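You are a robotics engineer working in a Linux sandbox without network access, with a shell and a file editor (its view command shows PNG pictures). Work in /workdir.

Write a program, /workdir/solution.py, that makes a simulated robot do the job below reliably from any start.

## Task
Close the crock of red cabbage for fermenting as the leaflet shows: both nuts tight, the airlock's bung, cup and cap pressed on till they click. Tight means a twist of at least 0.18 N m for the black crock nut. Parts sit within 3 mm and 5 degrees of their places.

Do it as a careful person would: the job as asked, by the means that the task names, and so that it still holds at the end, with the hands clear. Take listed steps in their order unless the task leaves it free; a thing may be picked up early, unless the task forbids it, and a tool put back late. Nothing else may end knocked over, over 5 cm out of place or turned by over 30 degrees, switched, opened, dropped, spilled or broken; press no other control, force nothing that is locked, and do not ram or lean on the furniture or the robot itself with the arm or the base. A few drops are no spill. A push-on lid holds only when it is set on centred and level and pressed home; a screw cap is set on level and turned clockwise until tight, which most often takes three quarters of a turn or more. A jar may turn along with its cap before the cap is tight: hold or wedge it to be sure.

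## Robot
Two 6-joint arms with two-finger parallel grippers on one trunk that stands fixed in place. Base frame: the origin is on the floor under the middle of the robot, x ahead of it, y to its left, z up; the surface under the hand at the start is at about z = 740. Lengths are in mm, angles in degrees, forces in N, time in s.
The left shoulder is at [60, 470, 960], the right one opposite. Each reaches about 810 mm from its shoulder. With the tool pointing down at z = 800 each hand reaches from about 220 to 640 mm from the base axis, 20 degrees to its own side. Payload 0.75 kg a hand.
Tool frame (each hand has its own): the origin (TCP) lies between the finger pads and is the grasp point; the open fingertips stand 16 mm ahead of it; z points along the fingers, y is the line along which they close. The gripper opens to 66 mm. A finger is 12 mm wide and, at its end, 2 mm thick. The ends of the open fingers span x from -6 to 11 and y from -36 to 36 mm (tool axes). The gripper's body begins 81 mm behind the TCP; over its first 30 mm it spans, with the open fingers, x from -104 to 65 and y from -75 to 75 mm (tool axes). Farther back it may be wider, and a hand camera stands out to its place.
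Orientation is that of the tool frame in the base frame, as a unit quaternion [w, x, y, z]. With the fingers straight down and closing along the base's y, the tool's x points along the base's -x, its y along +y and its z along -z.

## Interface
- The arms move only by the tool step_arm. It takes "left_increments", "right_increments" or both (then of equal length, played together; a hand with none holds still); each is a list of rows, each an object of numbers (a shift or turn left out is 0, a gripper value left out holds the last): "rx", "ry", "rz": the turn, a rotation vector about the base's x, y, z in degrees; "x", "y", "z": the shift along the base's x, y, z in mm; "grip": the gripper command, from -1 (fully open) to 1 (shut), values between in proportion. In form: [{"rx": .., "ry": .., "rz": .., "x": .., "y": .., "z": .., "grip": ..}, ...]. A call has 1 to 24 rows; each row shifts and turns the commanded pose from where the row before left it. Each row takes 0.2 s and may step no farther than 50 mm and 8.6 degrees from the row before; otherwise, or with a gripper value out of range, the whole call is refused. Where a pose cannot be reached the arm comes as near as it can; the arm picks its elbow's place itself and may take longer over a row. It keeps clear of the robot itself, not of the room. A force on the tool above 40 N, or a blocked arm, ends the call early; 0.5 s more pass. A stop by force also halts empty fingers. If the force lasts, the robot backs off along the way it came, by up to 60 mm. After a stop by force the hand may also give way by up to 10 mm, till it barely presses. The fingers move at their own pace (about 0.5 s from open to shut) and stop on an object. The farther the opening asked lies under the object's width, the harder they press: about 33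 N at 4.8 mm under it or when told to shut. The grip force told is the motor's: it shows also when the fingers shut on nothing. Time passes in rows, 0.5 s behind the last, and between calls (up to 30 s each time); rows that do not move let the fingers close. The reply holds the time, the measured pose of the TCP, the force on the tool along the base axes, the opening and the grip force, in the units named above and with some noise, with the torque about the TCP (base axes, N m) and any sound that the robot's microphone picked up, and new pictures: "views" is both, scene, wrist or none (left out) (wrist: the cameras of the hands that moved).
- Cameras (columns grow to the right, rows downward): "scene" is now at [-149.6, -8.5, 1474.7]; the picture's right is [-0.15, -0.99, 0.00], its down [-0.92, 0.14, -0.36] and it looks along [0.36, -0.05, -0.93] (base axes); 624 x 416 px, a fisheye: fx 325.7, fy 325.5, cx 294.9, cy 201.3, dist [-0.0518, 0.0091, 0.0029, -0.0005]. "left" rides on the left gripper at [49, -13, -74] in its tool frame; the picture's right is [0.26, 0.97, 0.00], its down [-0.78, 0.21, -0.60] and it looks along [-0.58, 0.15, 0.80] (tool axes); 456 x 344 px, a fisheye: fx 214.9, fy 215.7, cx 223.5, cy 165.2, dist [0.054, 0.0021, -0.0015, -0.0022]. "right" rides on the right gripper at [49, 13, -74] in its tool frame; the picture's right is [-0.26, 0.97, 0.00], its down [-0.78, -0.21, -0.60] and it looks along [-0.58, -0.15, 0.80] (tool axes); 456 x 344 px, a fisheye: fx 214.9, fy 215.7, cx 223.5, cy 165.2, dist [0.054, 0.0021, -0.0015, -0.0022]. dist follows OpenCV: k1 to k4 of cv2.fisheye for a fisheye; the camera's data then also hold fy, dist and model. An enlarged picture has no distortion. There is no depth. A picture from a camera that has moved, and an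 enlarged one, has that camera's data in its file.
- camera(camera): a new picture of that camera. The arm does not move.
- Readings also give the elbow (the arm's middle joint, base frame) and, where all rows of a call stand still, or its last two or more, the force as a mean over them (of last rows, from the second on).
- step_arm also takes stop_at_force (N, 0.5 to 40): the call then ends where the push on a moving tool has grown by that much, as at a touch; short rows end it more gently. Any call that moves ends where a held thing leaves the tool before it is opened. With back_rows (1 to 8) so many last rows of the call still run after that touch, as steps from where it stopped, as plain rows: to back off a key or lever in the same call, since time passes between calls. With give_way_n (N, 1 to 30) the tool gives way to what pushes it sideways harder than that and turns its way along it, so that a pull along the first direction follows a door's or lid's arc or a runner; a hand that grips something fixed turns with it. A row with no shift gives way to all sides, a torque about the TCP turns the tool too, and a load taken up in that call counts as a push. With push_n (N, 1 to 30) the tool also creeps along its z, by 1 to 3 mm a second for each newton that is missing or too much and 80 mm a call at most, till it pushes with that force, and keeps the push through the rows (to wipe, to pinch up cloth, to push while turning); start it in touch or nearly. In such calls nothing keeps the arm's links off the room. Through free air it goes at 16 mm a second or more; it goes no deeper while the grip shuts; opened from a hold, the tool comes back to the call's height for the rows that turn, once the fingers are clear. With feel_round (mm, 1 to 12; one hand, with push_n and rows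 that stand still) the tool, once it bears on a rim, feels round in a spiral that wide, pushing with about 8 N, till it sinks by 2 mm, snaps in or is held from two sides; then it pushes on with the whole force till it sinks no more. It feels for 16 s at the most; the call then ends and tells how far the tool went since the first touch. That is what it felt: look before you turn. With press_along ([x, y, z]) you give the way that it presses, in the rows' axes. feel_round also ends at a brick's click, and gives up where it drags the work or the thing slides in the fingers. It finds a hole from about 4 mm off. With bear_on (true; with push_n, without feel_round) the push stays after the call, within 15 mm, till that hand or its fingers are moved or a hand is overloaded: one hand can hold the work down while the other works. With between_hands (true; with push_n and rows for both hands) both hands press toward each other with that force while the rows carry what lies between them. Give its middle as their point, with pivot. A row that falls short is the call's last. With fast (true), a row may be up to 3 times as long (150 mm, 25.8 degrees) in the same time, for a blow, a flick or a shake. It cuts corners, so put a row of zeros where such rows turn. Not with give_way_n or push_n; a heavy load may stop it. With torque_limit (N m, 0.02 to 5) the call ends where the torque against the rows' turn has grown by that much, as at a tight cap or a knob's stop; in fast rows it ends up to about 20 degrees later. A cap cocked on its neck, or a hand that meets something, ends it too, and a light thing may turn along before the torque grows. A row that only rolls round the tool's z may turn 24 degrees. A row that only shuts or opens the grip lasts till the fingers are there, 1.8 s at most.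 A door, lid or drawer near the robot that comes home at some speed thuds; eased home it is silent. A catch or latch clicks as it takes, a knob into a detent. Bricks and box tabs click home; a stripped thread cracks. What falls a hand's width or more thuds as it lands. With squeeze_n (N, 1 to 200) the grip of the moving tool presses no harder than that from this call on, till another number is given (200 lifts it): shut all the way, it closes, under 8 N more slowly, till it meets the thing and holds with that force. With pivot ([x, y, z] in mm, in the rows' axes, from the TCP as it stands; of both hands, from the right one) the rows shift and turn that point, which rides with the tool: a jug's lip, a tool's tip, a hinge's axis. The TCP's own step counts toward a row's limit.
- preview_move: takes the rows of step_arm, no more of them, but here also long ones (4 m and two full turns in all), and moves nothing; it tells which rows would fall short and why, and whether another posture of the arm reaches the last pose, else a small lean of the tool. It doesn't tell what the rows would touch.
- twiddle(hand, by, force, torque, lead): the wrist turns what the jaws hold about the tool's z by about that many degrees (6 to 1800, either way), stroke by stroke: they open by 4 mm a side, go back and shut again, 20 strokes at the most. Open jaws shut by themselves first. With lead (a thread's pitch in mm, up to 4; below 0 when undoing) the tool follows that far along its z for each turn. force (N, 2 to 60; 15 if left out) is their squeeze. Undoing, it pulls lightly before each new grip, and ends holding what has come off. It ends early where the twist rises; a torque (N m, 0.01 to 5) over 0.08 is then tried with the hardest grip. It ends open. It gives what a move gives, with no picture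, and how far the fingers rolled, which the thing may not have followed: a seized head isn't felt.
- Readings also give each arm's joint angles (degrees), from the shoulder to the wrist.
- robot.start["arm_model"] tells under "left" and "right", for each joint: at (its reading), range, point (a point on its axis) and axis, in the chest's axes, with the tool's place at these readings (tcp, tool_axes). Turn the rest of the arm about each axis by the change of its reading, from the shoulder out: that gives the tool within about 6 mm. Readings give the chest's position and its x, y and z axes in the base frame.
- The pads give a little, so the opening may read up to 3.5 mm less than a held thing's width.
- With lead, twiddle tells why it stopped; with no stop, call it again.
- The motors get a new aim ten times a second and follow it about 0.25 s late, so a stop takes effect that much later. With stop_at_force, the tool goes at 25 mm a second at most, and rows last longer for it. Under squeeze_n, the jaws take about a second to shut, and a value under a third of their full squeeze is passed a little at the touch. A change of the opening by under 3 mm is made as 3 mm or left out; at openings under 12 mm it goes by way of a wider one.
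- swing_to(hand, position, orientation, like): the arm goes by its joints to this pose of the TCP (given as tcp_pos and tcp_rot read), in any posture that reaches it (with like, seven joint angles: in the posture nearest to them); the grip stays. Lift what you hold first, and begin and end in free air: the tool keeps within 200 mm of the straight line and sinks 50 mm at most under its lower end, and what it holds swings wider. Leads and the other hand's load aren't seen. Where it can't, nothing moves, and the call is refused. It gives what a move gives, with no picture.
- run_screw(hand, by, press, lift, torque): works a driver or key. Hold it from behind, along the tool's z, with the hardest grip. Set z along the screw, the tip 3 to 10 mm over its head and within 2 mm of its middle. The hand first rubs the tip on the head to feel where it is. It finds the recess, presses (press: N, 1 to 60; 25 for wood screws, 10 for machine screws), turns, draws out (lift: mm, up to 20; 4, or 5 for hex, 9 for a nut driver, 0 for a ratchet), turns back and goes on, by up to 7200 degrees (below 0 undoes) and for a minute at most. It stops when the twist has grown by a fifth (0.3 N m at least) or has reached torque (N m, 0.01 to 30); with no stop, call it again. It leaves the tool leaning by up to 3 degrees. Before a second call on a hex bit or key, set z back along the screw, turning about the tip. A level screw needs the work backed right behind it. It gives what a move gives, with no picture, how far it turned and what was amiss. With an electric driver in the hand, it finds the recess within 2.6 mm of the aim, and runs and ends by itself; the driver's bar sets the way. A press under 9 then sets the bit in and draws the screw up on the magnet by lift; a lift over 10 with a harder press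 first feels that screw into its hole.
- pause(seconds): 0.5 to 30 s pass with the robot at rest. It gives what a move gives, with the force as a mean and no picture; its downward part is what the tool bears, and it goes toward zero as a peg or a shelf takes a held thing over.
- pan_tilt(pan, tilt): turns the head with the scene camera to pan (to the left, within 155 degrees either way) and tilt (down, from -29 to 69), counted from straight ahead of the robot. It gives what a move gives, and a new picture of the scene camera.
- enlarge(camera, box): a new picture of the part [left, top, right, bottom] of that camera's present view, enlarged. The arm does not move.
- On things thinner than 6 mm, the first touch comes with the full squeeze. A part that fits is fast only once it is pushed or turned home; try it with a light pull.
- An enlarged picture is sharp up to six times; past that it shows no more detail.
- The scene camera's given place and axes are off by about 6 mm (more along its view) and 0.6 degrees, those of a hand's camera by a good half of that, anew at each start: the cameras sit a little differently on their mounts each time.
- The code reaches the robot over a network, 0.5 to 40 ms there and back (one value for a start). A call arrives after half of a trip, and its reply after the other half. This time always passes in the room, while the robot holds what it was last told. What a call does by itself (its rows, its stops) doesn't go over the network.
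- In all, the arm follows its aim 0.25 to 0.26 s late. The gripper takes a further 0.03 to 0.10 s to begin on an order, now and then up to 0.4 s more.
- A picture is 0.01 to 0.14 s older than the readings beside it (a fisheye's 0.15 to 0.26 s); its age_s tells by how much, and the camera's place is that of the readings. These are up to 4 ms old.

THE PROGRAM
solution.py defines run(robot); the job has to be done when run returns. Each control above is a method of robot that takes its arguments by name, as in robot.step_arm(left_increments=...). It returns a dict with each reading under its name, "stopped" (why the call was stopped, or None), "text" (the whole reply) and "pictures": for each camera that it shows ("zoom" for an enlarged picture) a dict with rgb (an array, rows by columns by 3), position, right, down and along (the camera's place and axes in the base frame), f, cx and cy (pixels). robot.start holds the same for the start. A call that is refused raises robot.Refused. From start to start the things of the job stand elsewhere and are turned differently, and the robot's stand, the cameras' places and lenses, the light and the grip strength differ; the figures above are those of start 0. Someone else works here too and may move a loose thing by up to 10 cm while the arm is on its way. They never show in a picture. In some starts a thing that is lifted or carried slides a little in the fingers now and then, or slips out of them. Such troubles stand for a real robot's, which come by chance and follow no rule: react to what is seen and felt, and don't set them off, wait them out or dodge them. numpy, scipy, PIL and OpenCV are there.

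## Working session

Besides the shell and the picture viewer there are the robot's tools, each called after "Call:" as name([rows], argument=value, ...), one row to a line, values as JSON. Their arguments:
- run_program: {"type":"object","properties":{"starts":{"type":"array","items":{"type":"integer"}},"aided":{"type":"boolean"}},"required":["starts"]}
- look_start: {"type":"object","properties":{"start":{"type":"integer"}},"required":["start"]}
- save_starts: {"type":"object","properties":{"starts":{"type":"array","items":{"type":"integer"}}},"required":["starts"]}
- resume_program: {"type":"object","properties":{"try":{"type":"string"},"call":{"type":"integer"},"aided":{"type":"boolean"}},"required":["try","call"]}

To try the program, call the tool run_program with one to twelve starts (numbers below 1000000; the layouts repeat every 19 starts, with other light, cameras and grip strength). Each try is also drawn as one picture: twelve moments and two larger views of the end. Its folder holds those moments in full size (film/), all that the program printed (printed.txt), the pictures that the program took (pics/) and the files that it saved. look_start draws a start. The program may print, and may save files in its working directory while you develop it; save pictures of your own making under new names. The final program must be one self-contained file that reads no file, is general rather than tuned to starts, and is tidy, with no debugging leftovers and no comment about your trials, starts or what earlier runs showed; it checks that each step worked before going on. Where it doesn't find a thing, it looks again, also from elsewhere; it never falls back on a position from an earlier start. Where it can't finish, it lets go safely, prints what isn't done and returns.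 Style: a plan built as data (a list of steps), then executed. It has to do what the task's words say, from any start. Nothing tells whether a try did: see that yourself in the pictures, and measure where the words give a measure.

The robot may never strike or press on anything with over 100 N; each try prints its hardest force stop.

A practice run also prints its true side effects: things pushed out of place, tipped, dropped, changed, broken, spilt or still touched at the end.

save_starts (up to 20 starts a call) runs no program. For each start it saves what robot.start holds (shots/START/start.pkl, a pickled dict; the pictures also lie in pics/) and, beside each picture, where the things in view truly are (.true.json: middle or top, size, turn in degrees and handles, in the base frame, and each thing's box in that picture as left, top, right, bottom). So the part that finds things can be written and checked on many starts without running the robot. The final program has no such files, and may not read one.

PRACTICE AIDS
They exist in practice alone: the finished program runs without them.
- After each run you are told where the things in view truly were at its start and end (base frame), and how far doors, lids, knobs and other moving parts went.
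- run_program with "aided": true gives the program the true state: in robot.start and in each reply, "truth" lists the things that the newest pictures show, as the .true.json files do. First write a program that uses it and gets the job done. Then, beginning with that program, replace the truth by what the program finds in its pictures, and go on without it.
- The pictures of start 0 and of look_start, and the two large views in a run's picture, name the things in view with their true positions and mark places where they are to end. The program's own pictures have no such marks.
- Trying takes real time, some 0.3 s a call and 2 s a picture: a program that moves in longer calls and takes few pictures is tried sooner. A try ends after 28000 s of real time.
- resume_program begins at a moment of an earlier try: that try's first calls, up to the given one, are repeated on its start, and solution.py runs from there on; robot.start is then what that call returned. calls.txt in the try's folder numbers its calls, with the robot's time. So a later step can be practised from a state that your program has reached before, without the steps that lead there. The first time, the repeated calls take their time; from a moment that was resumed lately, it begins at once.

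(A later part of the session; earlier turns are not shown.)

Call:
run_program(starts=[0,1,4,6,7,8,9,11], aided=true)

```text
start 0: the program ran to its end; ended at 1949 s after 1607 calls; force stops 0; side effects: none; picture: runs/035_start0/film.png
truly, at the start (base frame, mm): red cabbage crock middle [521.0, 12.0, 806.0], turned -88.0 degrees; cabbage press middle [389.0, 269.0, 761.0], turned 71.0 degrees; crock weight middle [375.0, 140.0, 752.0], turned 174.0 degrees; crock gasket middle [558.0, 252.0, 744.0], turned -90.0 degrees; crock lid middle [566.0, -229.0, 754.0], turned 4.0 degrees; airlock float middle [303.0, -204.0, 759.0], turned 47.0 degrees; black crock nut middle [372.0, 35.0, 749.0], turned -126.0 degrees; black crock nut middle [336.0, -29.0, 749.0], turned 49.0 degrees; airlock bung middle [400.0, -36.0, 752.0], turned 125.0 degrees; airlock cup middle [317.0, -104.0, 760.0], turned -44.0 degrees; airlock cap middle [342.0, -296.0, 750.0], turned 82.0 degrees; airlock holder middle [360.0, -125.0, 750.0], turned -90.0 degrees; fermenting crock leaflet middle [748.0, 29.0, 943.0], turned -91.0 degrees
truly, at the end (base frame, mm): red cabbage crock middle [519.0, 9.0, 806.0], turned -89.0 degrees; cabbage press middle [519.0, 8.0, 816.0], turned 12.0 degrees; crock weight middle [520.0, 9.0, 812.0], turned -146.0 degrees; crock gasket middle [518.0, 9.0, 844.0], turned -160.0 degrees; crock lid middle [520.0, 10.0, 863.0], turned 91.0 degrees; airlock float middle [303.0, -204.0, 759.0], turned 47.0 degrees; black crock nut middle [517.0, 104.0, 868.0], turned 177.0 degrees; black crock nut middle [520.0, -86.0, 868.0], turned -103.0 degrees; airlock bung middle [519.0, 10.0, 878.0], turned 105.0 degrees; airlock cup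 middle [317.0, -104.0, 760.0], turned -44.0 degrees; airlock cap middle [342.0, -296.0, 750.0], turned 82.0 degrees
truly, parts that move: light switch rocker turns from -7 (shut) to 7 (open) degrees: 7 at the start, 7 to 7 on the way, 7 at the end
] t0/5; cup [-2, -5, -3] t95/85; cap [-4, -3, 1] t0/0
Trouble: no grasp reaches the cup
>> 1592 recover 
>> 1594 survey 
   v1595 scene lea:0.84(4.9,0.0) cro:0.75(0.8,0.0) cap:0.80(2.4,0.0) flo:0.76(0.3,0.1) cup:0.70(3.6,0.1) hol:0.69(1.3,0.0)
   vs truth: crock [-3, -3, 0] t0/0; press [-2, -4, 0] t0/0; weight [-3, -3, 0] t0/0; gasket [-2, -4, 1] t0/0; lid [-3, -4, 0] t0/0; float [-4, -4, 0] t0/0; nut [-2, -3, -1] t1/0; nut [-4, -4, 0] t0/0; bung [-2, -4, -2] t0/5; cup [-2, -5, -3] t95/85; cap [-5, -3, 1] t0/0
Trouble: no grasp reaches the cup
>> 1595 recover 
>> 1597 survey 
   v1598 scene lea:0.84(4.8,0.0) cro:0.75(0.8,0.0) cap:0.80(2.4,0.0) flo:0.76(0.3,0.1) cup:0.71(3.6,0.1) hol:0.69(1.3,0.0)
   vs truth: crock [-3, -3, 0] t0/0; press [-2, -4, 0] t0/0; weight [-3, -3, 0] t0/0; gasket [-2, -4, 1] t0/0; lid [-3, -4, 0] t0/0; float [-4, -4, 0] t0/0; nut [-2, -3, -1] t1/0; nut [-4, -4, 0] t0/0; bung [-2, -4, -2] t0/5; cup [-2, -5, -3] t95/85; cap [-5, -3, 1] t0/0
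Trouble: no grasp reaches the cup
>> 1598 recover 
>> 1600 survey 
   v1601 scene lea:0.84(4.7,0.0) cro:0.74(0.8,0.0) cap:0.80(2.3,0.0) flo:0.75(0.3,0.1) cup:0.72(3.5,0.1) hol:0.69(1.3,0.0)
   vs truth: crock [-3, -3, 0] t0/0; press [-2, -4, 0] t0/0; weight [-3, -3, 0] t0/0; gasket [-2, -4, 1] t0/0; lid [-4, -4, 0] t0/0; float [-4, -4, 0] t0/0; nut [-2, -3, -1] t1/0; nut [-4, -4, 0] t0/0; bung [-2, -4, -2] t0/5; cup [-2, -5, -3] t94/85; cap [-5, -3, 1] t0/0
Trouble: no grasp reaches the cup
>> 1601 recover 
>> 1603 survey 
   v1604 scene lea:0.84(4.6,0.0) cro:0.74(0.7,0.0) cap:0.80(2.3,0.0) flo:0.76(0.4,0.1) cup:0.72(3.5,0.1) hol:0.69(1.3,0.0)
   vs truth: crock [-3, -3, 0] t0/0; press [-2, -4, 0] t0/0; weight [-3, -3, 0] t0/0; gasket [-2, -3, 1] t0/0; lid [-4, -4, 0] t0/0; float [-4, -4, 0] t0/0; nut [-2, -3, -1] t1/0; nut [-4, -4, 0] t0/0; bung [-3, -4, -2] t0/5; cup [-2, -5, -3] t94/85; cap [-5, -3, 1] t0/0
Trouble: no grasp reaches the cup
Giving up: too many tries
>> 1604 withdraw 
>> 1604 recover 
>> 1606 survey 
   v1607 scene lea:0.84(4.5,0.0) cro:0.75(0.8,0.0) cap:0.80(2.4,0.0) flo:0.76(0.4,0.1) cup:0.72(3.5,0.1) hol:0.69(1.3,0.0)
   vs truth: crock [-3, -3, 0] t0/0; press [-2, -4, 0] t0/0; weight [-3, -3, 0] t0/0; gasket [-2, -3, 1] t0/0; lid [-4, -4, 0] t0/0; float [-4, -4, 0] t0/0; nut [-2, -3, -1] t1/0; nut [-4, -4, 0] t0/0; bung [-3, -4, -2] t0/5; cup [-2, -5, -3] t94/85; cap [-5, -3, 1] t0/0
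Not done: press home the cup
Not done: lay the float
Not done: press home the cap
CPU 193 s

start 1: the program ran to its end; ended at 1732 s after 1283 calls; force stops 0; side effects: none; picture: runs/035_start1/film.png
truly, at the start (base frame, mm): red cabbage crock middle [528.0, 43.0, 806.0], turned -96.0 degrees; cabbage press middle [394.0, 275.0, 761.0], turned -85.0 degrees; crock weight middle [377.0, 145.0, 752.0], turned -22.0 degrees; crock gasket middle [558.0, 252.0, 744.0], turned -90.0 degrees; crock lid middle [543.0, -192.0, 754.0], turned -5.0 degrees; airlock float middle [335.0, -1.0, 759.0], turned 63.0 degrees; black crock nut middle [362.0, 71.0, 749.0], turned -161.0 degrees; black crock nut middle [308.0, 103.0, 749.0], turned -103.0 degrees; airlock bung middle [372.0, -65.0, 752.0], turned 36.0 degrees; airlock cup middle [336.0, -210.0, 760.0], turned -102.0 degrees; airlock cap middle [345.0, -258.0, 750.0], turned 72.0 degrees; airlock holder middle [331.0, -133.0, 750.0], turned -93.0 degrees
truly, at the end (base frame, mm): red cabbage crock middle [527.0, 38.0, 806.0], turned -98.0 degrees; cabbage press middle [527.0, 38.0, 816.0], turned -165.0 degrees; crock weight middle [526.0, 38.0, 812.0], turned 42.0 degrees; crock gasket middle [526.0, 38.0, 844.0], turned -69.0 degrees; crock lid middle [527.0, 39.0, 863.0], turned 82.0 degrees; airlock float middle [335.0, -1.0, 759.0], turned 63.0 degrees; black crock nut middle [514.0, -57.0, 868.0], turned 114.0 degrees; black crock nut middle [540.0, 132.0, 868.0], turned -74.0 degrees; airlock bung middle [527.0, 39.0, 877.0], turned 19.0 degrees; airlock cup middle [336.0, -210.0, 760.0], turned -102.0 degrees; airlock cap middle [345.0, -258.0, 750.0], turned 72.0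 degrees
truly, parts that move: light switch rocker turns from -7 (shut) to 7 (open) degrees: 7 at the start, 7 to 7 on the way, 7 at the end
ut [2, 2, 1] t0/0; nut [0, 3, 0] t0/0; bung [2, 2, -1] t0/0; cup [3, 0, -1] t100/85; cap [3, 1, 1] t0/0
>> 1243 pick right cup
   v1247 right cup:0.23
   vs truth: cup [3, 0, -1] t100/85 @[336.0, -210.0, 760.0] [733.0, 787.0]
Trouble: the cup is not where it was
>> 1247 recover 
>> 1250 survey 
   v1253 scene lea:0.83(5.4,0.0) cro:0.77(2.6,0.0) cap:0.83(0.9,0.0) flo:0.76(0.7,0.1) cup:0.73(1.7,0.1) hol:0.79(1.3,0.0)
   vs truth: crock [1, 2, 0] t0/0; press [2, 1, 0] t0/0; weight [2, 2, 0] t0/0; gasket [2, 1, 1] t0/0; lid [2, 2, 0] t0/0; float [1, 2, 0] t0/0; nut [2, 2, 1] t0/0; nut [0, 3, 0] t0/0; bung [2, 2, -1] t0/0; cup [2, 0, -1] t100/85; cap [3, 1, 1] t0/0
>> 1253 pick right cup
   v1257 right cup:0.28
   vs truth: cup [2, 0, -1] t100/85 @[336.0, -210.0, 760.0] [733.0, 787.0]
Trouble: the cup is not where it was
>> 1257 recover 
>> 1260 survey 
   v1263 scene lea:0.83(5.3,0.0) cro:0.77(2.7,0.0) cap:0.83(0.9,0.0) flo:0.74(0.8,0.1) cup:0.70(1.6,0.1) hol:0.79(1.2,0.0)
   vs truth: crock [1, 2, 0] t0/0; press [2, 1, 0] t0/0; weight [2, 2, 0] t0/0; gasket [2, 1, 1] t0/0; lid [2, 2, 0] t0/0; float [1, 2, 0] t0/0; nut [2, 2, 1] t0/0; nut [0, 3, 0] t0/0; bung [2, 2, -1] t0/0; cup [2, 0, -1] t100/85; cap [3, 1, 1] t0/0
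>> 1263 pick right cup
   v1267 right cup:0.21
   vs truth: cup [2, 0, -1] t100/85 @[336.0, -210.0, 760.0] [733.0, 787.0]
Trouble: the cup is not where it was
>> 1267 recover 
>> 1270 survey 
   v1273 scene lea:0.83(5.2,0.0) cro:0.77(2.6,0.0) cap:0.83(0.9,0.0) flo:0.75(0.7,0.1) cup:0.72(1.4,0.1) hol:0.79(1.2,0.0)
   vs truth: crock [1, 2, 0] t0/0; press [2, 1, 0] t0/0; weight [2, 2, 0] t0/0; gasket [2, 1, 1] t0/0; lid [2, 2, 0] t0/0; float [1, 2, 0] t0/0; nut [2, 2, 1] t0/0; nut [0, 3, 0] t0/0; bung [2, 2, -1] t0/0; cup [2, 0, -1] t100/85; cap [3, 1, 1] t0/0
>> 1273 pick right cup
   v1277 right cup:0.20
   vs truth: cup [2, 0, -1] t100/85 @[336.0, -210.0, 760.0] [733.0, 787.0]
Trouble: the cup is not where it was
Giving up: too many tries
>> 1277 withdraw 
>> 1277 recover 
>> 1282 survey 
   v1283 scene lea:0.83(5.1,0.0) cro:0.77(2.4,0.0) cap:0.83(0.9,0.0) flo:0.75(0.7,0.1) cup:0.73(1.6,0.1) hol:0.79(1.3,0.0)
   vs truth: crock [1, 2, 0] t0/0; press [2, 1, 0] t0/0; weight [2, 2, 0] t0/0; gasket [2, 1, 1] t0/0; lid [2, 2, 0] t0/0; float [1, 2, 0] t0/0; nut [2, 2, 1] t0/0; nut [0, 3, 0] t0/0; bung [2, 2, -1] t0/0; cup [2, 0, -1] t100/85; cap [3, 1, 1] t0/0
Not done: press home the cup
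Not done: lay the float
Not done: press home the cap
CPU 158 s

start 4: the program ran to its end; ended at 437 s after 473 calls; force stops 0; side effects: none; picture: runs/035_start4/film.png
truly, at the start (base frame, mm): red cabbage crock middle [564.0, 79.0, 806.0], turned -92.0 degrees; cabbage press middle [417.0, 330.0, 761.0], turned -94.0 degrees; crock weight middle [410.0, 223.0, 752.0], turned -84.0 degrees; crock gasket middle [573.0, 295.0, 744.0], turned -88.0 degrees; crock lid middle [593.0, -152.0, 754.0], turned -3.0 degrees; airlock float middle [357.0, -134.0, 759.0], turned 122.0 degrees; black crock nut middle [405.0, 4.0, 749.0], turned 174.0 degrees; black crock nut middle [431.0, 94.0, 749.0], turned -82.0 degrees; airlock bung middle [442.0, -217.0, 752.0], turned 79.0 degrees; airlock cup middle [415.0, -88.0, 776.0], turned -80.0 degrees; airlock cap middle [375.0, -214.0, 750.0], turned 30.0 degrees; airlock holder middle [415.0, -88.0, 750.0], turned -80.0 degrees; fermenting crock leaflet middle [779.0, 70.0, 943.0], turned -90.0 degrees
truly, at the end (base frame, mm): red cabbage crock middle [564.0, 79.0, 806.0], turned -92.0 degrees; cabbage press middle [563.0, 78.0, 816.0], turned -157.0 degrees; crock weight middle [562.0, 78.0, 812.0], turned -35.0 degrees; crock gasket middle [563.0, 79.0, 844.0], turned -47.0 degrees; crock lid middle [593.0, -152.0, 754.0], turned -3.0 degrees; airlock float middle [357.0, -134.0, 759.0], turned 122.0 degrees; black crock nut middle [405.0, 4.0, 749.0], turned 174.0 degrees; black crock nut middle [431.0, 94.0, 749.0], turned -82.0 degrees; airlock bung middle [442.0, -217.0, 752.0], turned 79.0 degrees; airlock cup middle [415.0, -88.0, 776.0], turned -80.0 degrees; airlock cap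 middle [375.0, -214.0, 750.0], turned 30.0 degrees
2, 1, 1] t0/0; gasket [0, 3, 1] t0/0; lid [0, 2, 0] t0/0; float [1, 1, 0] t0/0; nut [-1, 2, 0] t0/0; nut [-1, 3, 0] t0/0; bung [0, 2, 0] t0/0; cup [3, 2, -2] t7/0; cap [1, 2, 1] t0/0
Trouble: no grasp reaches the lid
>> 449 recover 
>> 451 survey 
   v0452 scene lea:0.85(6.6,0.0) cro:0.76(2.0,0.0) lid:0.78(1.4,0.0) cap:0.83(1.9,0.0) bun:0.70(0.9,0.1) lef:0.86(0.7,0.0) rig:0.86(0.3,0.1) flo:0.71(0.9,0.1) cup:0.70(0.4,0.1)
   vs truth: crock [-1, 3, 0] t0/0; press [-1, 3, 0] t0/0; weight [2, 1, 1] t0/0; gasket [0, 3, 1] t0/0; lid [0, 2, 0] t0/0; float [1, 1, 0] t0/0; nut [-1, 2, 0] t0/0; nut [-1, 3, 0] t0/0; bung [0, 2, 0] t0/0; cup [3, 1, -2] t7/0; cap [1, 2, 1] t0/0
Trouble: no grasp reaches the lid
>> 455 recover 
>> 457 survey 
   v0458 scene lea:0.85(6.4,0.0) cro:0.76(2.1,0.0) lid:0.79(1.5,0.0) cap:0.83(1.9,0.0) bun:0.71(0.9,0.1) lef:0.86(0.6,0.1) rig:0.86(0.2,0.0) flo:0.72(0.9,0.1) cup:0.70(0.6,0.1)
   vs truth: crock [-1, 3, 0] t0/0; press [-1, 3, 0] t0/0; weight [2, 1, 1] t0/0; gasket [-1, 3, 1] t0/0; lid [0, 2, 0] t0/0; float [1, 1, 0] t0/0; nut [-1, 2, 0] t0/0; nut [-1, 2, 0] t0/0; bung [0, 2, 0] t0/0; cup [3, 1, -2] t7/0; cap [0, 2, 1] t0/0
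Trouble: no grasp reaches the lid
>> 461 recover 
>> 463 survey 
   v0464 scene lea:0.86(6.2,0.0) cro:0.76(2.0,0.0) lid:0.78(1.5,0.0) cap:0.83(1.9,0.0) bun:0.73(0.9,0.1) lef:0.86(0.7,0.0) rig:0.86(0.3,0.0) flo:0.71(0.9,0.1) cup:0.71(0.5,0.1)
   vs truth: crock [-1, 3, 0] t0/0; press [-1, 3, 0] t0/0; weight [2, 1, 1] t0/0; gasket [-1, 3, 1] t0/0; lid [0, 2, 0] t0/0; float [1, 1, 0] t0/0; nut [-1, 2, 0] t0/0; nut [-1, 2, 0] t0/0; bung [0, 2, 0] t0/0; cup [3, 1, -2] t7/0; cap [0, 2, 1] t0/0
Trouble: no grasp reaches the lid
Giving up: too many tries
>> 467 withdraw 
>> 467 recover 
>> 469 survey 
   v0470 scene lea:0.86(6.1,0.0) cro:0.76(2.1,0.0) lid:0.78(1.4,0.0) cap:0.83(1.9,0.0) bun:0.73(1.0,0.1) lef:0.85(0.6,0.0) rig:0.85(0.2,0.0) flo:0.72(0.9,0.1) cup:0.71(0.4,0.1)
   vs truth: crock [-1, 3, 0] t0/0; press [-1, 3, 0] t0/0; weight [2, 1, 1] t0/0; gasket [-1, 2, 1] t0/0; lid [0, 2, 0] t0/0; float [0, 1, 0] t0/0; nut [-1, 2, 0] t0/0; nut [-2, 2, 0] t0/0; bung [0, 2, 0] t0/0; cup [3, 1, -2] t7/0; cap [0, 2, 1] t0/0
Not done: lay the lid
Not done: screw on the left nut
Not done: screw on the right nut
Not done: tighten the right nut
Not done: tighten the left nut
Not done: tighten the right nut
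Not done: press home the bung
Not done: press home the cup
Not done: lay the float
Not done: press home the cap
CPU 76 s

start 6: the program ran to its end; ended at 785 s after 648 calls; force stops 0; side effects: kraut leaflet on the floor; picture: runs/035_start6/film.png
truly, at the start (base frame, mm): red cabbage crock middle [473.0, 79.0, 806.0], turned -92.0 degrees; cabbage press middle [342.0, 331.0, 761.0], turned -88.0 degrees; crock weight middle [329.0, 195.0, 752.0], turned -45.0 degrees; crock gasket middle [519.0, 290.0, 744.0], turned -95.0 degrees; crock lid middle [497.0, -151.0, 754.0], turned -7.0 degrees; airlock float middle [349.0, -213.0, 759.0], turned -175.0 degrees; black crock nut middle [340.0, 115.0, 749.0], turned -4.0 degrees; black crock nut middle [265.0, -9.0, 749.0], turned 102.0 degrees; airlock bung middle [330.0, 30.0, 752.0], turned -169.0 degrees; airlock cup middle [315.0, -145.0, 776.0], turned -67.0 degrees; airlock cap middle [282.0, -221.0, 750.0], turned 83.0 degrees; airlock holder middle [315.0, -145.0, 750.0], turned -67.0 degrees; fermenting crock leaflet middle [678.0, 77.0, 943.0], turned -89.0 degrees
truly, at the end (base frame, mm): red cabbage crock middle [473.0, 80.0, 806.0], turned -91.0 degrees; cabbage press middle [471.0, 81.0, 816.0], turned -58.0 degrees; crock weight middle [471.0, 82.0, 812.0], turned -13.0 degrees; crock gasket middle [472.0, 80.0, 844.0], turned -85.0 degrees; crock lid middle [508.0, -142.0, 754.0], turned -2.0 degrees; airlock float middle [349.0, -213.0, 759.0], turned -175.0 degrees; black crock nut middle [340.0, 115.0, 749.0], turned -4.0 degrees; black crock nut middle [265.0, -9.0, 749.0], turned 102.0 degrees; airlock bung middle [330.0, 30.0, 752.0], turned -169.0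 degrees; airlock cup middle [315.0, -145.0, 776.0], turned -67.0 degrees; airlock cap middle [282.0, -221.0, 750.0], turned 83.0 degrees
truly, parts that move: light switch rocker turns from -7 (shut) to 7 (open) degrees: 7 at the start, 7 to 7 on the way, 7 at the end
right lid
offset [ 4.01 -5.76 62.94 -0.1   0.15  4.36] [np.False_, False]
   v0556 scene lid:0.11 cro:0.36
   v0557 right lid:0.57(2.4,5.0)
   v0558 right cro:0.00
   vs truth: crock [-3, 4, 0] t0/0 @[473.0, 80.0, 806.0] [740.0, 873.0]; lid [-3, 2, 0] t0/0 @[477.0, 76.0, 926.0] [912.0, 941.0]
Trouble: the crock is not where it was
>> 558 recover 
>> 560 set_down right
   v0578 right lid:0.90(2.5,0.5)
laid lid [ 504.95 -142.69  740.7     0.26   -0.1    -7.14] [np.True_, np.True_]
   v0580 right lid:0.91(0.9,0.1)
>> 580 survey 
   v0584 scene cro:0.78(2.0,0.0) lid:0.77(2.2,0.1) cap:0.85(1.2,0.0) bun:0.61(2.7,0.0) lef:0.88(0.6,0.0) rig:0.88(0.7,0.0) flo:0.65(1.4,0.1) cup:0.77(1.1,0.1)
   vs truth: crock [-3, 4, 0] t0/0; press [-3, 5, 1] t0/0; weight [-3, 4, 1] t0/0; gasket [-2, 4, 1] t0/0; lid [-1, 3, 0] t0/0; float [0, 1, 0] t0/0; nut [-3, 3, 0] t0/0; nut [-3, 2, 0] t0/0; bung [-3, 3, 0] t0/0; cup [0, 2, -2] t2/0; cap [-1, 1, 1] t0/0
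>> 587 pick right lid
   v0592 right lid:0.91(0.7,0.0)
   v0595 right lid:0.90(0.3,0.0)
   v0601 right lid:0.91(2.4,0.2)
gripped lid 45.4 28.7
   v0611 right lid:0.85(1.8,0.3)
   vs truth: lid [-1, 3, 1] t1/0 @[506.0, -146.0, 792.0] [777.0, 807.0]
>> 616 check right lid
offset [ 1.86 -1.8  65.1   2.21 -2.22  0.32] [np.False_, False]
   v0617 scene lid:0.07 cro:0.36
   v0618 right lid:0.49(2.9,3.3)
   v0619 right cro:0.00
   vs truth: crock [-3, 4, 0] t0/0 @[473.0, 80.0, 806.0] [740.0, 873.0]; lid [-3, 2, -1] t3/3 @[475.0, 80.0, 929.0] [908.0, 950.0]
Trouble: the crock is not where it was
Giving up: too many tries
>> 619 withdraw 
>> 619 recover 
>> 621 set_down right
   v0639 right lid:0.72(1.4,0.9)
laid lid [ 506.32 -139.89  740.24    0.15   -0.01   -6.47] [np.True_, np.True_]
   v0641 right lid:0.75(1.4,0.2)
>> 644 survey 
   v0645 scene cro:0.78(2.0,0.0) lid:0.75(2.3,4.9) cap:0.85(1.2,0.0) bun:0.61(2.5,0.0) lef:0.88(0.5,0.0) rig:0.88(0.7,0.0) flo:0.64(1.4,0.1) cup:0.77(1.2,0.1)
   vs truth: crock [-3, 4, 0] t0/0; press [-3, 5, 1] t0/0; weight [-3, 4, 1] t0/0; gasket [-2, 4, 1] t0/0; lid [-1, 2, 0] t0/0; float [0, 1, 0] t0/0; nut [-3, 3, 0] t0/0; nut [-3, 2, 0] t0/0; bung [-3, 3, 0] t0/0; cup [0, 2, -2] t2/0; cap [-1, 1, 1] t0/0
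Not done: lay the lid
Not done: screw on the left nut
Not done: screw on the right nut
Not done: tighten the right nut
Not done: tighten the left nut
Not done: tighten the right nut
Not done: press home the bung
Not done: press home the cup
Not done: lay the float
Not done: press home the cap
CPU 68 s

start 7: the program ran to its end; ended at 1878 s after 1553 calls; force stops 0; side effects: none; picture: runs/035_start7/film.png
truly, at the start (base frame, mm): red cabbage crock middle [525.0, 20.0, 806.0], turned -90.0 degrees; cabbage press middle [376.0, 275.0, 761.0], turned -85.0 degrees; crock weight middle [380.0, 93.0, 752.0], turned -82.0 degrees; crock gasket middle [547.0, 261.0, 744.0], turned 90.0 degrees; crock lid middle [542.0, -216.0, 754.0], turned 1.0 degrees; airlock float middle [408.0, -61.0, 759.0], turned 178.0 degrees; black crock nut middle [293.0, 174.0, 749.0], turned -82.0 degrees; black crock nut middle [403.0, 159.0, 749.0], turned 155.0 degrees; airlock bung middle [374.0, 12.0, 752.0], turned 138.0 degrees; airlock cup middle [383.0, -134.0, 776.0], turned -90.0 degrees; airlock cap middle [342.0, -241.0, 750.0], turned -128.0 degrees; airlock holder middle [383.0, -134.0, 750.0], turned -90.0 degrees; fermenting crock leaflet middle [746.0, 16.0, 943.0], turned -92.0 degrees
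truly, at the end (base frame, mm): red cabbage crock middle [525.0, 20.0, 806.0], turned -87.0 degrees; cabbage press middle [527.0, 18.0, 816.0], turned -147.0 degrees; crock weight middle [528.0, 17.0, 812.0], turned -28.0 degrees; crock gasket middle [525.0, 19.0, 844.0], turned 24.0 degrees; crock lid middle [525.0, 20.0, 863.0], turned 92.0 degrees; airlock float middle [408.0, -61.0, 759.0], turned 178.0 degrees; black crock nut middle [521.0, 115.0, 868.0], turned -120.0 degrees; black crock nut middle [529.0, -75.0, 868.0], turned -17.0 degrees; airlock bung middle [524.0, 21.0, 878.0], turned 112.0 degrees; airlock cup middle [383.0, -134.0, 776.0], turned -90.0 degrees; airlock cap middle [342.0, -241.0, 750.0], turned -128.0 degrees
truly, parts that move: light switch rocker turns from -7 (shut) to 7 (open) degrees: 7 at the start, 7 to 7 on the way, 7 at the end
, -2] t5/0; cap [-3, 0, 1] t0/0
>> 1476 pick left cup
   v1482 left cup:0.49(0.9,0.8)
   v1485 left cup:0.32
   vs truth: cup [-1, 0, -2] t5/0 @[383.0, -134.0, 776.0] [745.0, 807.0]
Trouble: the cup is not where it was
>> 1485 recover 
>> 1489 survey 
   v1493 scene lea:0.84(4.6,0.0) cro:0.73(2.2,0.0) cap:0.86(1.4,0.0) flo:0.74(1.5,0.1) cup:0.76(0.6,0.0)
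   vs truth: crock [-4, 1, 0] t0/0; press [-3, 1, 0] t0/0; weight [-5, 2, 0] t0/0; gasket [-4, 1, 1] t0/0; lid [-4, 1, 0] t0/0; float [-3, 1, 0] t0/0; nut [-4, 1, 0] t0/0; nut [-3, 0, 0] t0/0; bung [-3, 0, -2] t0/5; cup [-1, 0, -2] t5/0; cap [-3, 0, 1] t0/0
>> 1496 pick left cup
   v1501 left cup:0.51(1.0,0.7)
   v1504 left cup:0.39
   vs truth: cup [-1, 0, -2] t5/0 @[383.0, -134.0, 776.0] [745.0, 807.0]
Trouble: the cup is not where it was
>> 1504 recover 
>> 1507 survey 
   v1511 scene lea:0.84(4.5,0.0) cro:0.73(2.2,0.0) cap:0.86(1.4,0.0) flo:0.73(1.5,0.1) cup:0.76(0.6,0.0)
   vs truth: crock [-4, 1, 0] t0/0; press [-4, 1, 0] t0/0; weight [-5, 2, 0] t0/0; gasket [-4, 1, 1] t0/0; lid [-4, 1, 0] t0/0; float [-3, 1, 0] t0/0; nut [-4, 1, 0] t0/0; nut [-3, 0, 0] t0/0; bung [-3, 0, -2] t0/5; cup [-1, 0, -2] t5/0; cap [-3, 0, 1] t0/0
>> 1514 pick left cup
   v1520 left cup:0.52(1.0,0.8)
   v1523 left cup:0.39
   vs truth: cup [-1, 0, -2] t5/0 @[383.0, -134.0, 776.0] [745.0, 807.0]
Trouble: the cup is not where it was
>> 1523 recover 
>> 1527 survey 
   v1531 scene lea:0.84(4.4,0.0) cro:0.73(2.2,0.0) cap:0.86(1.3,0.0) flo:0.74(1.5,0.1) cup:0.76(0.7,0.0)
   vs truth: crock [-4, 1, 0] t0/0; press [-4, 1, 0] t0/0; weight [-5, 2, 0] t0/0; gasket [-4, 1, 1] t0/0; lid [-4, 1, 0] t0/0; float [-3, 1, 0] t0/0; nut [-4, 1, 0] t0/0; nut [-3, 0, 0] t0/0; bung [-3, 0, -2] t0/5; cup [-2, 0, -2] t5/0; cap [-3, 0, 1] t0/0
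>> 1534 pick left cup
   v1539 left cup:0.52(1.0,0.6)
   v1543 left cup:0.33
   vs truth: cup [-2, 0, -2] t5/0 @[383.0, -134.0, 776.0] [745.0, 807.0]
Trouble: the cup is not where it was
Giving up: too many tries
>> 1543 withdraw 
>> 1543 recover 
>> 1549 survey 
   v1550 scene lea:0.84(4.3,0.0) cro:0.73(2.4,0.0) cap:0.86(1.4,0.0) flo:0.73(1.5,0.1) cup:0.76(0.6,0.0)
   vs truth: crock [-4, 1, 0] t0/0; press [-4, 1, 0] t0/0; weight [-5, 2, 0] t0/0; gasket [-4, 1, 1] t0/0; lid [-4, 1, 0] t0/0; float [-3, 1, 0] t0/0; nut [-4, 1, 0] t0/0; nut [-3, 0, 0] t0/0; bung [-3, 0, -2] t0/5; cup [-2, 0, -2] t5/0; cap [-3, 0, 1] t0/0
Not done: press home the cup
Not done: lay the float
Not done: press home the cap
CPU 155 s

start 8: the program ran to its end; ended at 316 s after 341 calls; force stops 0; side effects: none; picture: runs/035_start8/film.png
truly, at the start (base frame, mm): red cabbage crock middle [516.0, 117.0, 806.0], turned -85.0 degrees; cabbage press middle [398.0, 383.0, 761.0], turned -98.0 degrees; crock weight middle [353.0, 236.0, 752.0], turned -16.0 degrees; crock gasket middle [558.0, 352.0, 744.0], turned -90.0 degrees; crock lid middle [550.0, -108.0, 754.0], turned -1.0 degrees; airlock float middle [307.0, 42.0, 759.0], turned 76.0 degrees; black crock nut middle [362.0, 55.0, 749.0], turned 83.0 degrees; black crock nut middle [360.0, 122.0, 749.0], turned 60.0 degrees; airlock bung middle [385.0, -117.0, 752.0], turned 15.0 degrees; airlock cup middle [315.0, -18.0, 764.0], turned -175.0 degrees; airlock cap middle [344.0, -193.0, 750.0], turned 78.0 degrees; airlock holder middle [360.0, -21.0, 750.0], turned -73.0 degrees
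truly, at the end (base frame, mm): red cabbage crock middle [516.0, 117.0, 806.0], turned -85.0 degrees; cabbage press middle [516.0, 116.0, 816.0], turned -118.0 degrees; crock weight middle [516.0, 117.0, 812.0], turned -51.0 degrees; crock gasket middle [515.0, 118.0, 844.0], turned -64.0 degrees; crock lid middle [550.0, -108.0, 754.0], turned -1.0 degrees; airlock float middle [307.0, 42.0, 759.0], turned 76.0 degrees; black crock nut middle [362.0, 55.0, 749.0], turned 83.0 degrees; black crock nut middle [360.0, 122.0, 749.0], turned 60.0 degrees; airlock bung middle [385.0, -117.0, 752.0], turned 15.0 degrees; airlock cup middle [315.0, -18.0, 764.0], turned -175.0 degrees; airlock cap middle [344.0, -193.0, 750.0], turned 78.0 degrees
0; lid [-5, 6, 0] t0/0; float [-6, 5, 0] t0/0; nut [-6, 6, 0] t0/0; nut [-7, 6, 0] t0/0; bung [-5, 5, 0] t0/0; cup [-4, 5, 0] t91/96; cap [-5, 4, 1] t0/0
Trouble: no grasp reaches the lid
>> 317 recover 
>> 319 survey 
   v0320 scene lea:0.88(7.2,0.1) cro:0.77(2.6,0.0) lid:0.78(1.7,0.0) cap:0.85(1.5,0.0) bun:0.63(1.6,0.0) lef:0.88(0.9,0.1) rig:0.88(0.9,0.0) flo:0.78(0.7,0.1) cup:0.56(3.9,0.1)
   vs truth: crock [-7, 7, 0] t0/0; press [-7, 7, 0] t0/0; weight [-7, 7, 0] t0/0; gasket [-6, 6, 1] t0/0; lid [-5, 6, 0] t0/0; float [-6, 5, 0] t0/0; nut [-6, 6, 0] t0/0; nut [-7, 6, 0] t0/0; bung [-5, 5, 0] t0/0; cup [-4, 5, 0] t91/96; cap [-5, 4, 1] t0/0
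Trouble: no grasp reaches the lid
>> 323 recover 
>> 325 survey 
   v0326 scene lea:0.88(7.0,0.1) cro:0.77(2.6,0.0) lid:0.79(1.6,0.0) cap:0.85(1.5,0.0) bun:0.58(1.4,0.0) lef:0.88(0.8,0.0) rig:0.88(1.0,0.0) flo:0.78(0.6,0.1) cup:0.56(3.9,0.1)
   vs truth: crock [-7, 7, 0] t0/0; press [-7, 7, 0] t0/0; weight [-7, 7, 0] t0/0; gasket [-6, 6, 1] t0/0; lid [-5, 6, 0] t0/0; float [-6, 5, 0] t0/0; nut [-6, 6, 0] t0/0; nut [-7, 6, 0] t0/0; bung [-5, 5, 0] t0/0; cup [-4, 5, 0] t91/96; cap [-5, 4, 1] t0/0
Trouble: no grasp reaches the lid
>> 329 recover 
>> 331 survey 
   v0332 scene lea:0.88(6.9,0.1) cro:0.77(2.5,0.0) lid:0.78(1.6,0.0) cap:0.85(1.5,0.0) bun:0.60(1.6,0.0) lef:0.88(0.8,0.0) rig:0.88(0.9,0.0) flo:0.78(0.6,0.1) cup:0.56(3.9,0.1)
   vs truth: crock [-7, 7, 0] t0/0; press [-7, 7, 0] t0/0; weight [-7, 7, 0] t0/0; gasket [-6, 6, 1] t0/0; lid [-5, 6, 0] t0/0; float [-6, 5, 0] t0/0; nut [-6, 6, 0] t0/0; nut [-7, 6, 0] t0/0; bung [-5, 5, 0] t0/0; cup [-4, 5, 0] t91/96; cap [-5, 4, 1] t0/0
Trouble: no grasp reaches the lid
Giving up: too many tries
>> 335 withdraw 
>> 335 recover 
>> 337 survey 
   v0338 scene lea:0.89(6.7,0.0) cro:0.77(2.5,0.0) lid:0.78(1.7,0.0) cap:0.85(1.4,0.0) bun:0.62(1.4,0.0) lef:0.88(0.9,0.0) rig:0.88(1.0,0.0) flo:0.79(0.6,0.1) cup:0.56(4.0,0.1)
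   vs truth: crock [-7, 7, 0] t0/0; press [-7, 7, 0] t0/0; weight [-7, 7, 0] t0/0; gasket [-6, 6, 1] t0/0; lid [-5, 6, 0] t0/0; float [-6, 5, 0] t0/0; nut [-6, 6, 0] t0/0; nut [-7, 6, 0] t0/0; bung [-5, 5, 0] t0/0; cup [-4, 5, 0] t91/96; cap [-5, 4, 1] t0/0
Not done: lay the lid
Not done: screw on the left nut
Not done: screw on the right nut
Not done: tighten the right nut
Not done: tighten the left nut
Not done: tighten the right nut
Not done: press home the bung
Not done: press home the cup
Not done: lay the float
Not done: press home the cap
CPU 51 s

start 9: the program ran to its end; ended at 638 s after 756 calls; force stops 0; side effects: none; picture: runs/035_start9/film.png
truly, at the start (base frame, mm): red cabbage crock middle [469.0, 182.0, 806.0], turned 82.0 degrees; cabbage press middle [326.0, 436.0, 761.0], turned 176.0 degrees; crock weight middle [301.0, 319.0, 752.0], turned 2.0 degrees; crock gasket middle [495.0, 413.0, 744.0], turned -93.0 degrees; crock lid middle [490.0, -68.0, 754.0], turned -5.0 degrees; airlock float middle [280.0, -91.0, 759.0], turned -55.0 degrees; black crock nut middle [276.0, 117.0, 749.0], turned -105.0 degrees; black crock nut middle [303.0, -38.0, 749.0], turned -93.0 degrees; airlock bung middle [337.0, 128.0, 752.0], turned -60.0 degrees; airlock cup middle [298.0, 217.0, 760.0], turned 120.0 degrees; airlock cap middle [318.0, -148.0, 750.0], turned 97.0 degrees; airlock holder middle [310.0, 25.0, 750.0], turned -90.0 degrees; fermenting crock leaflet middle [687.0, 177.0, 943.0], turned -92.0 degrees
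truly, at the end (base frame, mm): red cabbage crock middle [467.0, 184.0, 806.0], turned 83.0 degrees; cabbage press middle [464.0, 185.0, 816.0], turned 152.0 degrees; crock weight middle [464.0, 184.0, 812.0], turned 0.0 degrees; crock gasket middle [495.0, 413.0, 744.0], turned -93.0 degrees; crock lid middle [490.0, -68.0, 754.0], turned -5.0 degrees; airlock float middle [280.0, -91.0, 759.0], turned -55.0 degrees; black crock nut middle [276.0, 117.0, 749.0], turned -105.0 degrees; black crock nut middle [303.0, -38.0, 749.0], turned -93.0 degrees; airlock bung middle [337.0, 128.0, 752.0], turned -60.0 degrees; airlock cup middle [298.0, 217.0, 760.0], turned 120.0 degrees; airlock cap middle [318.0, -148.0, 750.0], turned 97.0 degrees
truly, parts that move: light switch rocker turns from -7 (shut) to 7 (open) degrees: 7 at the start, 7 to 7 on the way, 7 at the end
; nut [1, 1, 0] t0/0; bung [0, 1, 0] t0/0; cup [0, 2, -1] t85/85; cap [1, 0, 0] t0/0
>> 723 pick left weight
   v0728 left wei:0.23
   vs truth: weight [-2, 2, 3] t4/0 @[464.0, 184.0, 812.0] [800.0, 824.0]
Trouble: the weight is not where it was
>> 728 recover 
>> 731 survey 
   v0734 scene lea:0.89(7.8,0.1) cro:0.81(2.4,0.0) lid:0.79(1.7,0.0) gas:0.67(0.7,0.0) wei:0.43(0.8,0.2) cap:0.85(1.5,0.0) bun:0.51(2.6,0.0) lef:0.89(0.7,0.0) rig:0.87(0.9,0.1) flo:0.69(0.2,0.1) cup:0.67(5.0,0.1) hol:0.85(0.4,0.0)
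   vs truth: crock [1, 1, 0] t0/0; press [1, 2, 1] t0/0; weight [-2, 2, 3] t4/0; gasket [-1, 3, 0] t0/0; lid [0, 1, 0] t0/0; float [1, 0, 0] t0/0; nut [0, 1, 0] t0/0; nut [1, 1, 0] t0/0; bung [0, 1, 0] t0/0; cup [0, 2, -1] t85/85; cap [1, 0, 0] t0/0
>> 734 pick left weight
   v0739 left wei:0.22
   vs truth: weight [-2, 2, 3] t4/0 @[464.0, 184.0, 812.0] [800.0, 824.0]
Trouble: the weight is not where it was
>> 739 recover 
>> 742 survey 
   v0745 scene lea:0.89(7.6,0.1) cro:0.81(2.3,0.0) lid:0.79(1.7,0.0) gas:0.70(0.4,0.0) wei:0.43(0.8,0.2) cap:0.84(1.5,0.0) bun:0.47(2.4,0.0) lef:0.89(0.5,0.0) rig:0.87(0.8,0.1) flo:0.69(0.3,0.1) cup:0.67(5.0,0.1) hol:0.85(0.4,0.0)
   vs truth: crock [1, 1, 0] t0/0; press [1, 2, 1] t0/0; weight [-2, 2, 3] t4/0; gasket [-1, 3, 0] t0/0; lid [0, 1, 0] t0/0; float [1, 0, 0] t0/0; nut [0, 1, 0] t0/0; nut [1, 1, 0] t0/0; bung [0, 1, 0] t0/0; cup [0, 2, -1] t86/85; cap [1, 0, 0] t0/0
>> 745 pick left weight
   v0750 left wei:0.19
   vs truth: weight [-2, 2, 3] t4/0 @[464.0, 184.0, 812.0] [800.0, 824.0]
Trouble: the weight is not where it was
Giving up: too many tries
>> 750 withdraw 
>> 750 recover 
>> 755 survey 
   v0756 scene lea:0.89(7.4,0.0) cro:0.82(2.3,0.0) lid:0.79(1.7,0.0) gas:0.66(0.9,0.0) wei:0.47(0.8,0.2) cap:0.85(1.5,0.0) bun:0.48(2.4,0.0) lef:0.89(0.6,0.0) rig:0.88(0.8,0.1) flo:0.69(0.2,0.1) cup:0.68(5.0,0.1) hol:0.85(0.4,0.0)
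   vs truth: crock [0, 1, 0] t0/0; press [1, 2, 1] t0/0; weight [-2, 2, 3] t4/0; gasket [-1, 3, 0] t0/0; lid [0, 1, 0] t0/0; float [1, 0, 0] t0/0; nut [0, 1, 0] t0/0; nut [1, 1, 0] t0/0; bung [0, 1, 0] t0/0; cup [0, 2, -1] t86/85; cap [1, 0, 0] t0/0
Not done: lay the weight
Not done: lay the gasket
Not done: lay the lid
Not done: screw on the left nut
Not done: screw on the right nut
Not done: tighten the right nut
Not done: tighten the left nut
Not done: tighten the right nut
Not done: press home the bung
Not done: press home the cup
Not done: lay the float
Not done: press home the cap
CPU 83 s

start 11: the program ran to its end; ended at 1708 s after 1354 calls; force stops 1, the hardest at 40 N; side effects: none; picture: runs/035_start11/film.png
truly, at the start (base frame, mm): red cabbage crock middle [529.0, -25.0, 806.0], turned -95.0 degrees; cabbage press middle [369.0, 197.0, 761.0], turned 56.0 degrees; crock weight middle [375.0, 72.0, 752.0], turned -92.0 degrees; crock gasket middle [561.0, 204.0, 744.0], turned -92.0 degrees; crock lid middle [542.0, -273.0, 754.0], turned -5.0 degrees; airlock float middle [312.0, -174.0, 759.0], turned -60.0 degrees; black crock nut middle [383.0, -210.0, 749.0], turned -94.0 degrees; black crock nut middle [336.0, 3.0, 749.0], turned 122.0 degrees; airlock bung middle [369.0, -65.0, 752.0], turned 177.0 degrees; airlock cup middle [373.0, -147.0, 776.0], turned -76.0 degrees; airlock cap middle [378.0, -310.0, 750.0], turned 12.0 degrees; airlock holder middle [373.0, -147.0, 750.0], turned -76.0 degrees
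truly, at the end (base frame, mm): red cabbage crock middle [530.0, -26.0, 806.0], turned -97.0 degrees; cabbage press middle [528.0, -28.0, 816.0], turned -28.0 degrees; crock weight middle [528.0, -29.0, 812.0], turned -172.0 degrees; crock gasket middle [530.0, -25.0, 844.0], turned -68.0 degrees; crock lid middle [531.0, -26.0, 863.0], turned 83.0 degrees; airlock float middle [312.0, -174.0, 759.0], turned -60.0 degrees; black crock nut middle [542.0, 69.0, 868.0], turned 144.0 degrees; black crock nut middle [518.0, -120.0, 868.0], turned 9.0 degrees; airlock bung middle [531.0, -26.0, 878.0], turned -134.0 degrees; airlock cup middle [373.0, -147.0, 776.0], turned -76.0 degrees; airlock cap middle [378.0, -310.0, 750.0], turned 12.0 degrees
truly, parts that move: light switch rocker turns from -7 (shut) to 7 (open) degrees: 7 at the start, 7 to 7 on the way, 7 at the end
 hardest at 40 N
   [1322 step_arm] stops so far: 1, the hardest at 40 N
   v1323 right cup:0.48(0.9,0.5)
   [1324 step_arm] stops so far: 1, the hardest at 40 N
   [1325 step_arm] stops so far: 1, the hardest at 40 N
   v1326 right cup:0.38
   vs truth: cup [-1, -4, -2] t2/0 @[373.0, -147.0, 776.0] [745.0, 807.0]
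Trouble: the cup is not where it was
>> 1326 recover 
   [1327 step_arm] stops so far: 1, the hardest at 40 N
   [1328 step_arm] stops so far: 1, the hardest at 40 N
   [1329 step_arm] stops so far: 1, the hardest at 40 N
>> 1329 survey 
   [1330 swing_to] stops so far: 1, the hardest at 40 N
   [1331 step_arm] stops so far: 1, the hardest at 40 N
   [1332 step_arm] stops so far: 1, the hardest at 40 N
   v1333 scene lea:0.83(5.3,0.0) cro:0.73(1.6,0.0) cap:0.85(1.4,0.0) flo:0.78(0.8,0.1) cup:0.72(1.3,0.0)
   vs truth: crock [-1, -4, 0] t0/0; press [-1, -4, 0] t0/0; weight [0, -3, 0] t0/0; gasket [-1, -5, 0] t0/0; lid [-1, -4, 0] t0/0; float [-2, -4, 0] t0/0; nut [0, -4, -1] t0/0; nut [-1, -4, 0] t0/0; bung [-1, -3, -2] t0/5; cup [-1, -4, -2] t2/0; cap [-3, -5, 1] t0/0
>> 1336 pick right cup
   [1337 step_arm] stops so far: 1, the hardest at 40 N
   [1338 swing_to] stops so far: 1, the hardest at 40 N
   [1339 step_arm] stops so far: 1, the hardest at 40 N
   [1340 step_arm] stops so far: 1, the hardest at 40 N
   v1341 right cup:0.51(0.5,0.5)
   [1342 step_arm] stops so far: 1, the hardest at 40 N
   [1343 step_arm] stops so far: 1, the hardest at 40 N
   v1344 right cup:0.37
   vs truth: cup [-1, -4, -2] t2/0 @[373.0, -147.0, 776.0] [745.0, 807.0]
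Trouble: the cup is not where it was
Giving up: too many tries
>> 1344 withdraw 
>> 1344 recover 
   [1345 step_arm] stops so far: 1, the hardest at 40 N
   [1346 step_arm] stops so far: 1, the hardest at 40 N
   [1347 step_arm] stops so far: 1, the hardest at 40 N
   [1348 swing_to] stops so far: 1, the hardest at 40 N
   [1349 step_arm] stops so far: 1, the hardest at 40 N
   [1350 step_arm] stops so far: 1, the hardest at 40 N
>> 1350 survey 
   v1351 scene lea:0.83(5.2,0.0) cro:0.73(1.6,0.1) cap:0.85(1.4,0.0) flo:0.77(0.8,0.1) cup:0.72(1.3,0.0)
   vs truth: crock [-1, -4, 0] t0/0; press [-1, -4, 0] t0/0; weight [0, -3, 0] t0/0; gasket [-1, -5, 0] t0/0; lid [-1, -4, 0] t0/0; float [-2, -4, 0] t0/0; nut [0, -4, -1] t0/0; nut [-1, -4, 0] t0/0; bung [-1, -3, -2] t0/5; cup [-1, -4, -2] t2/0; cap [-3, -5, 1] t0/0
Not done: press home the cup
Not done: lay the float
Not done: press home the cap
CPU 134 s
```

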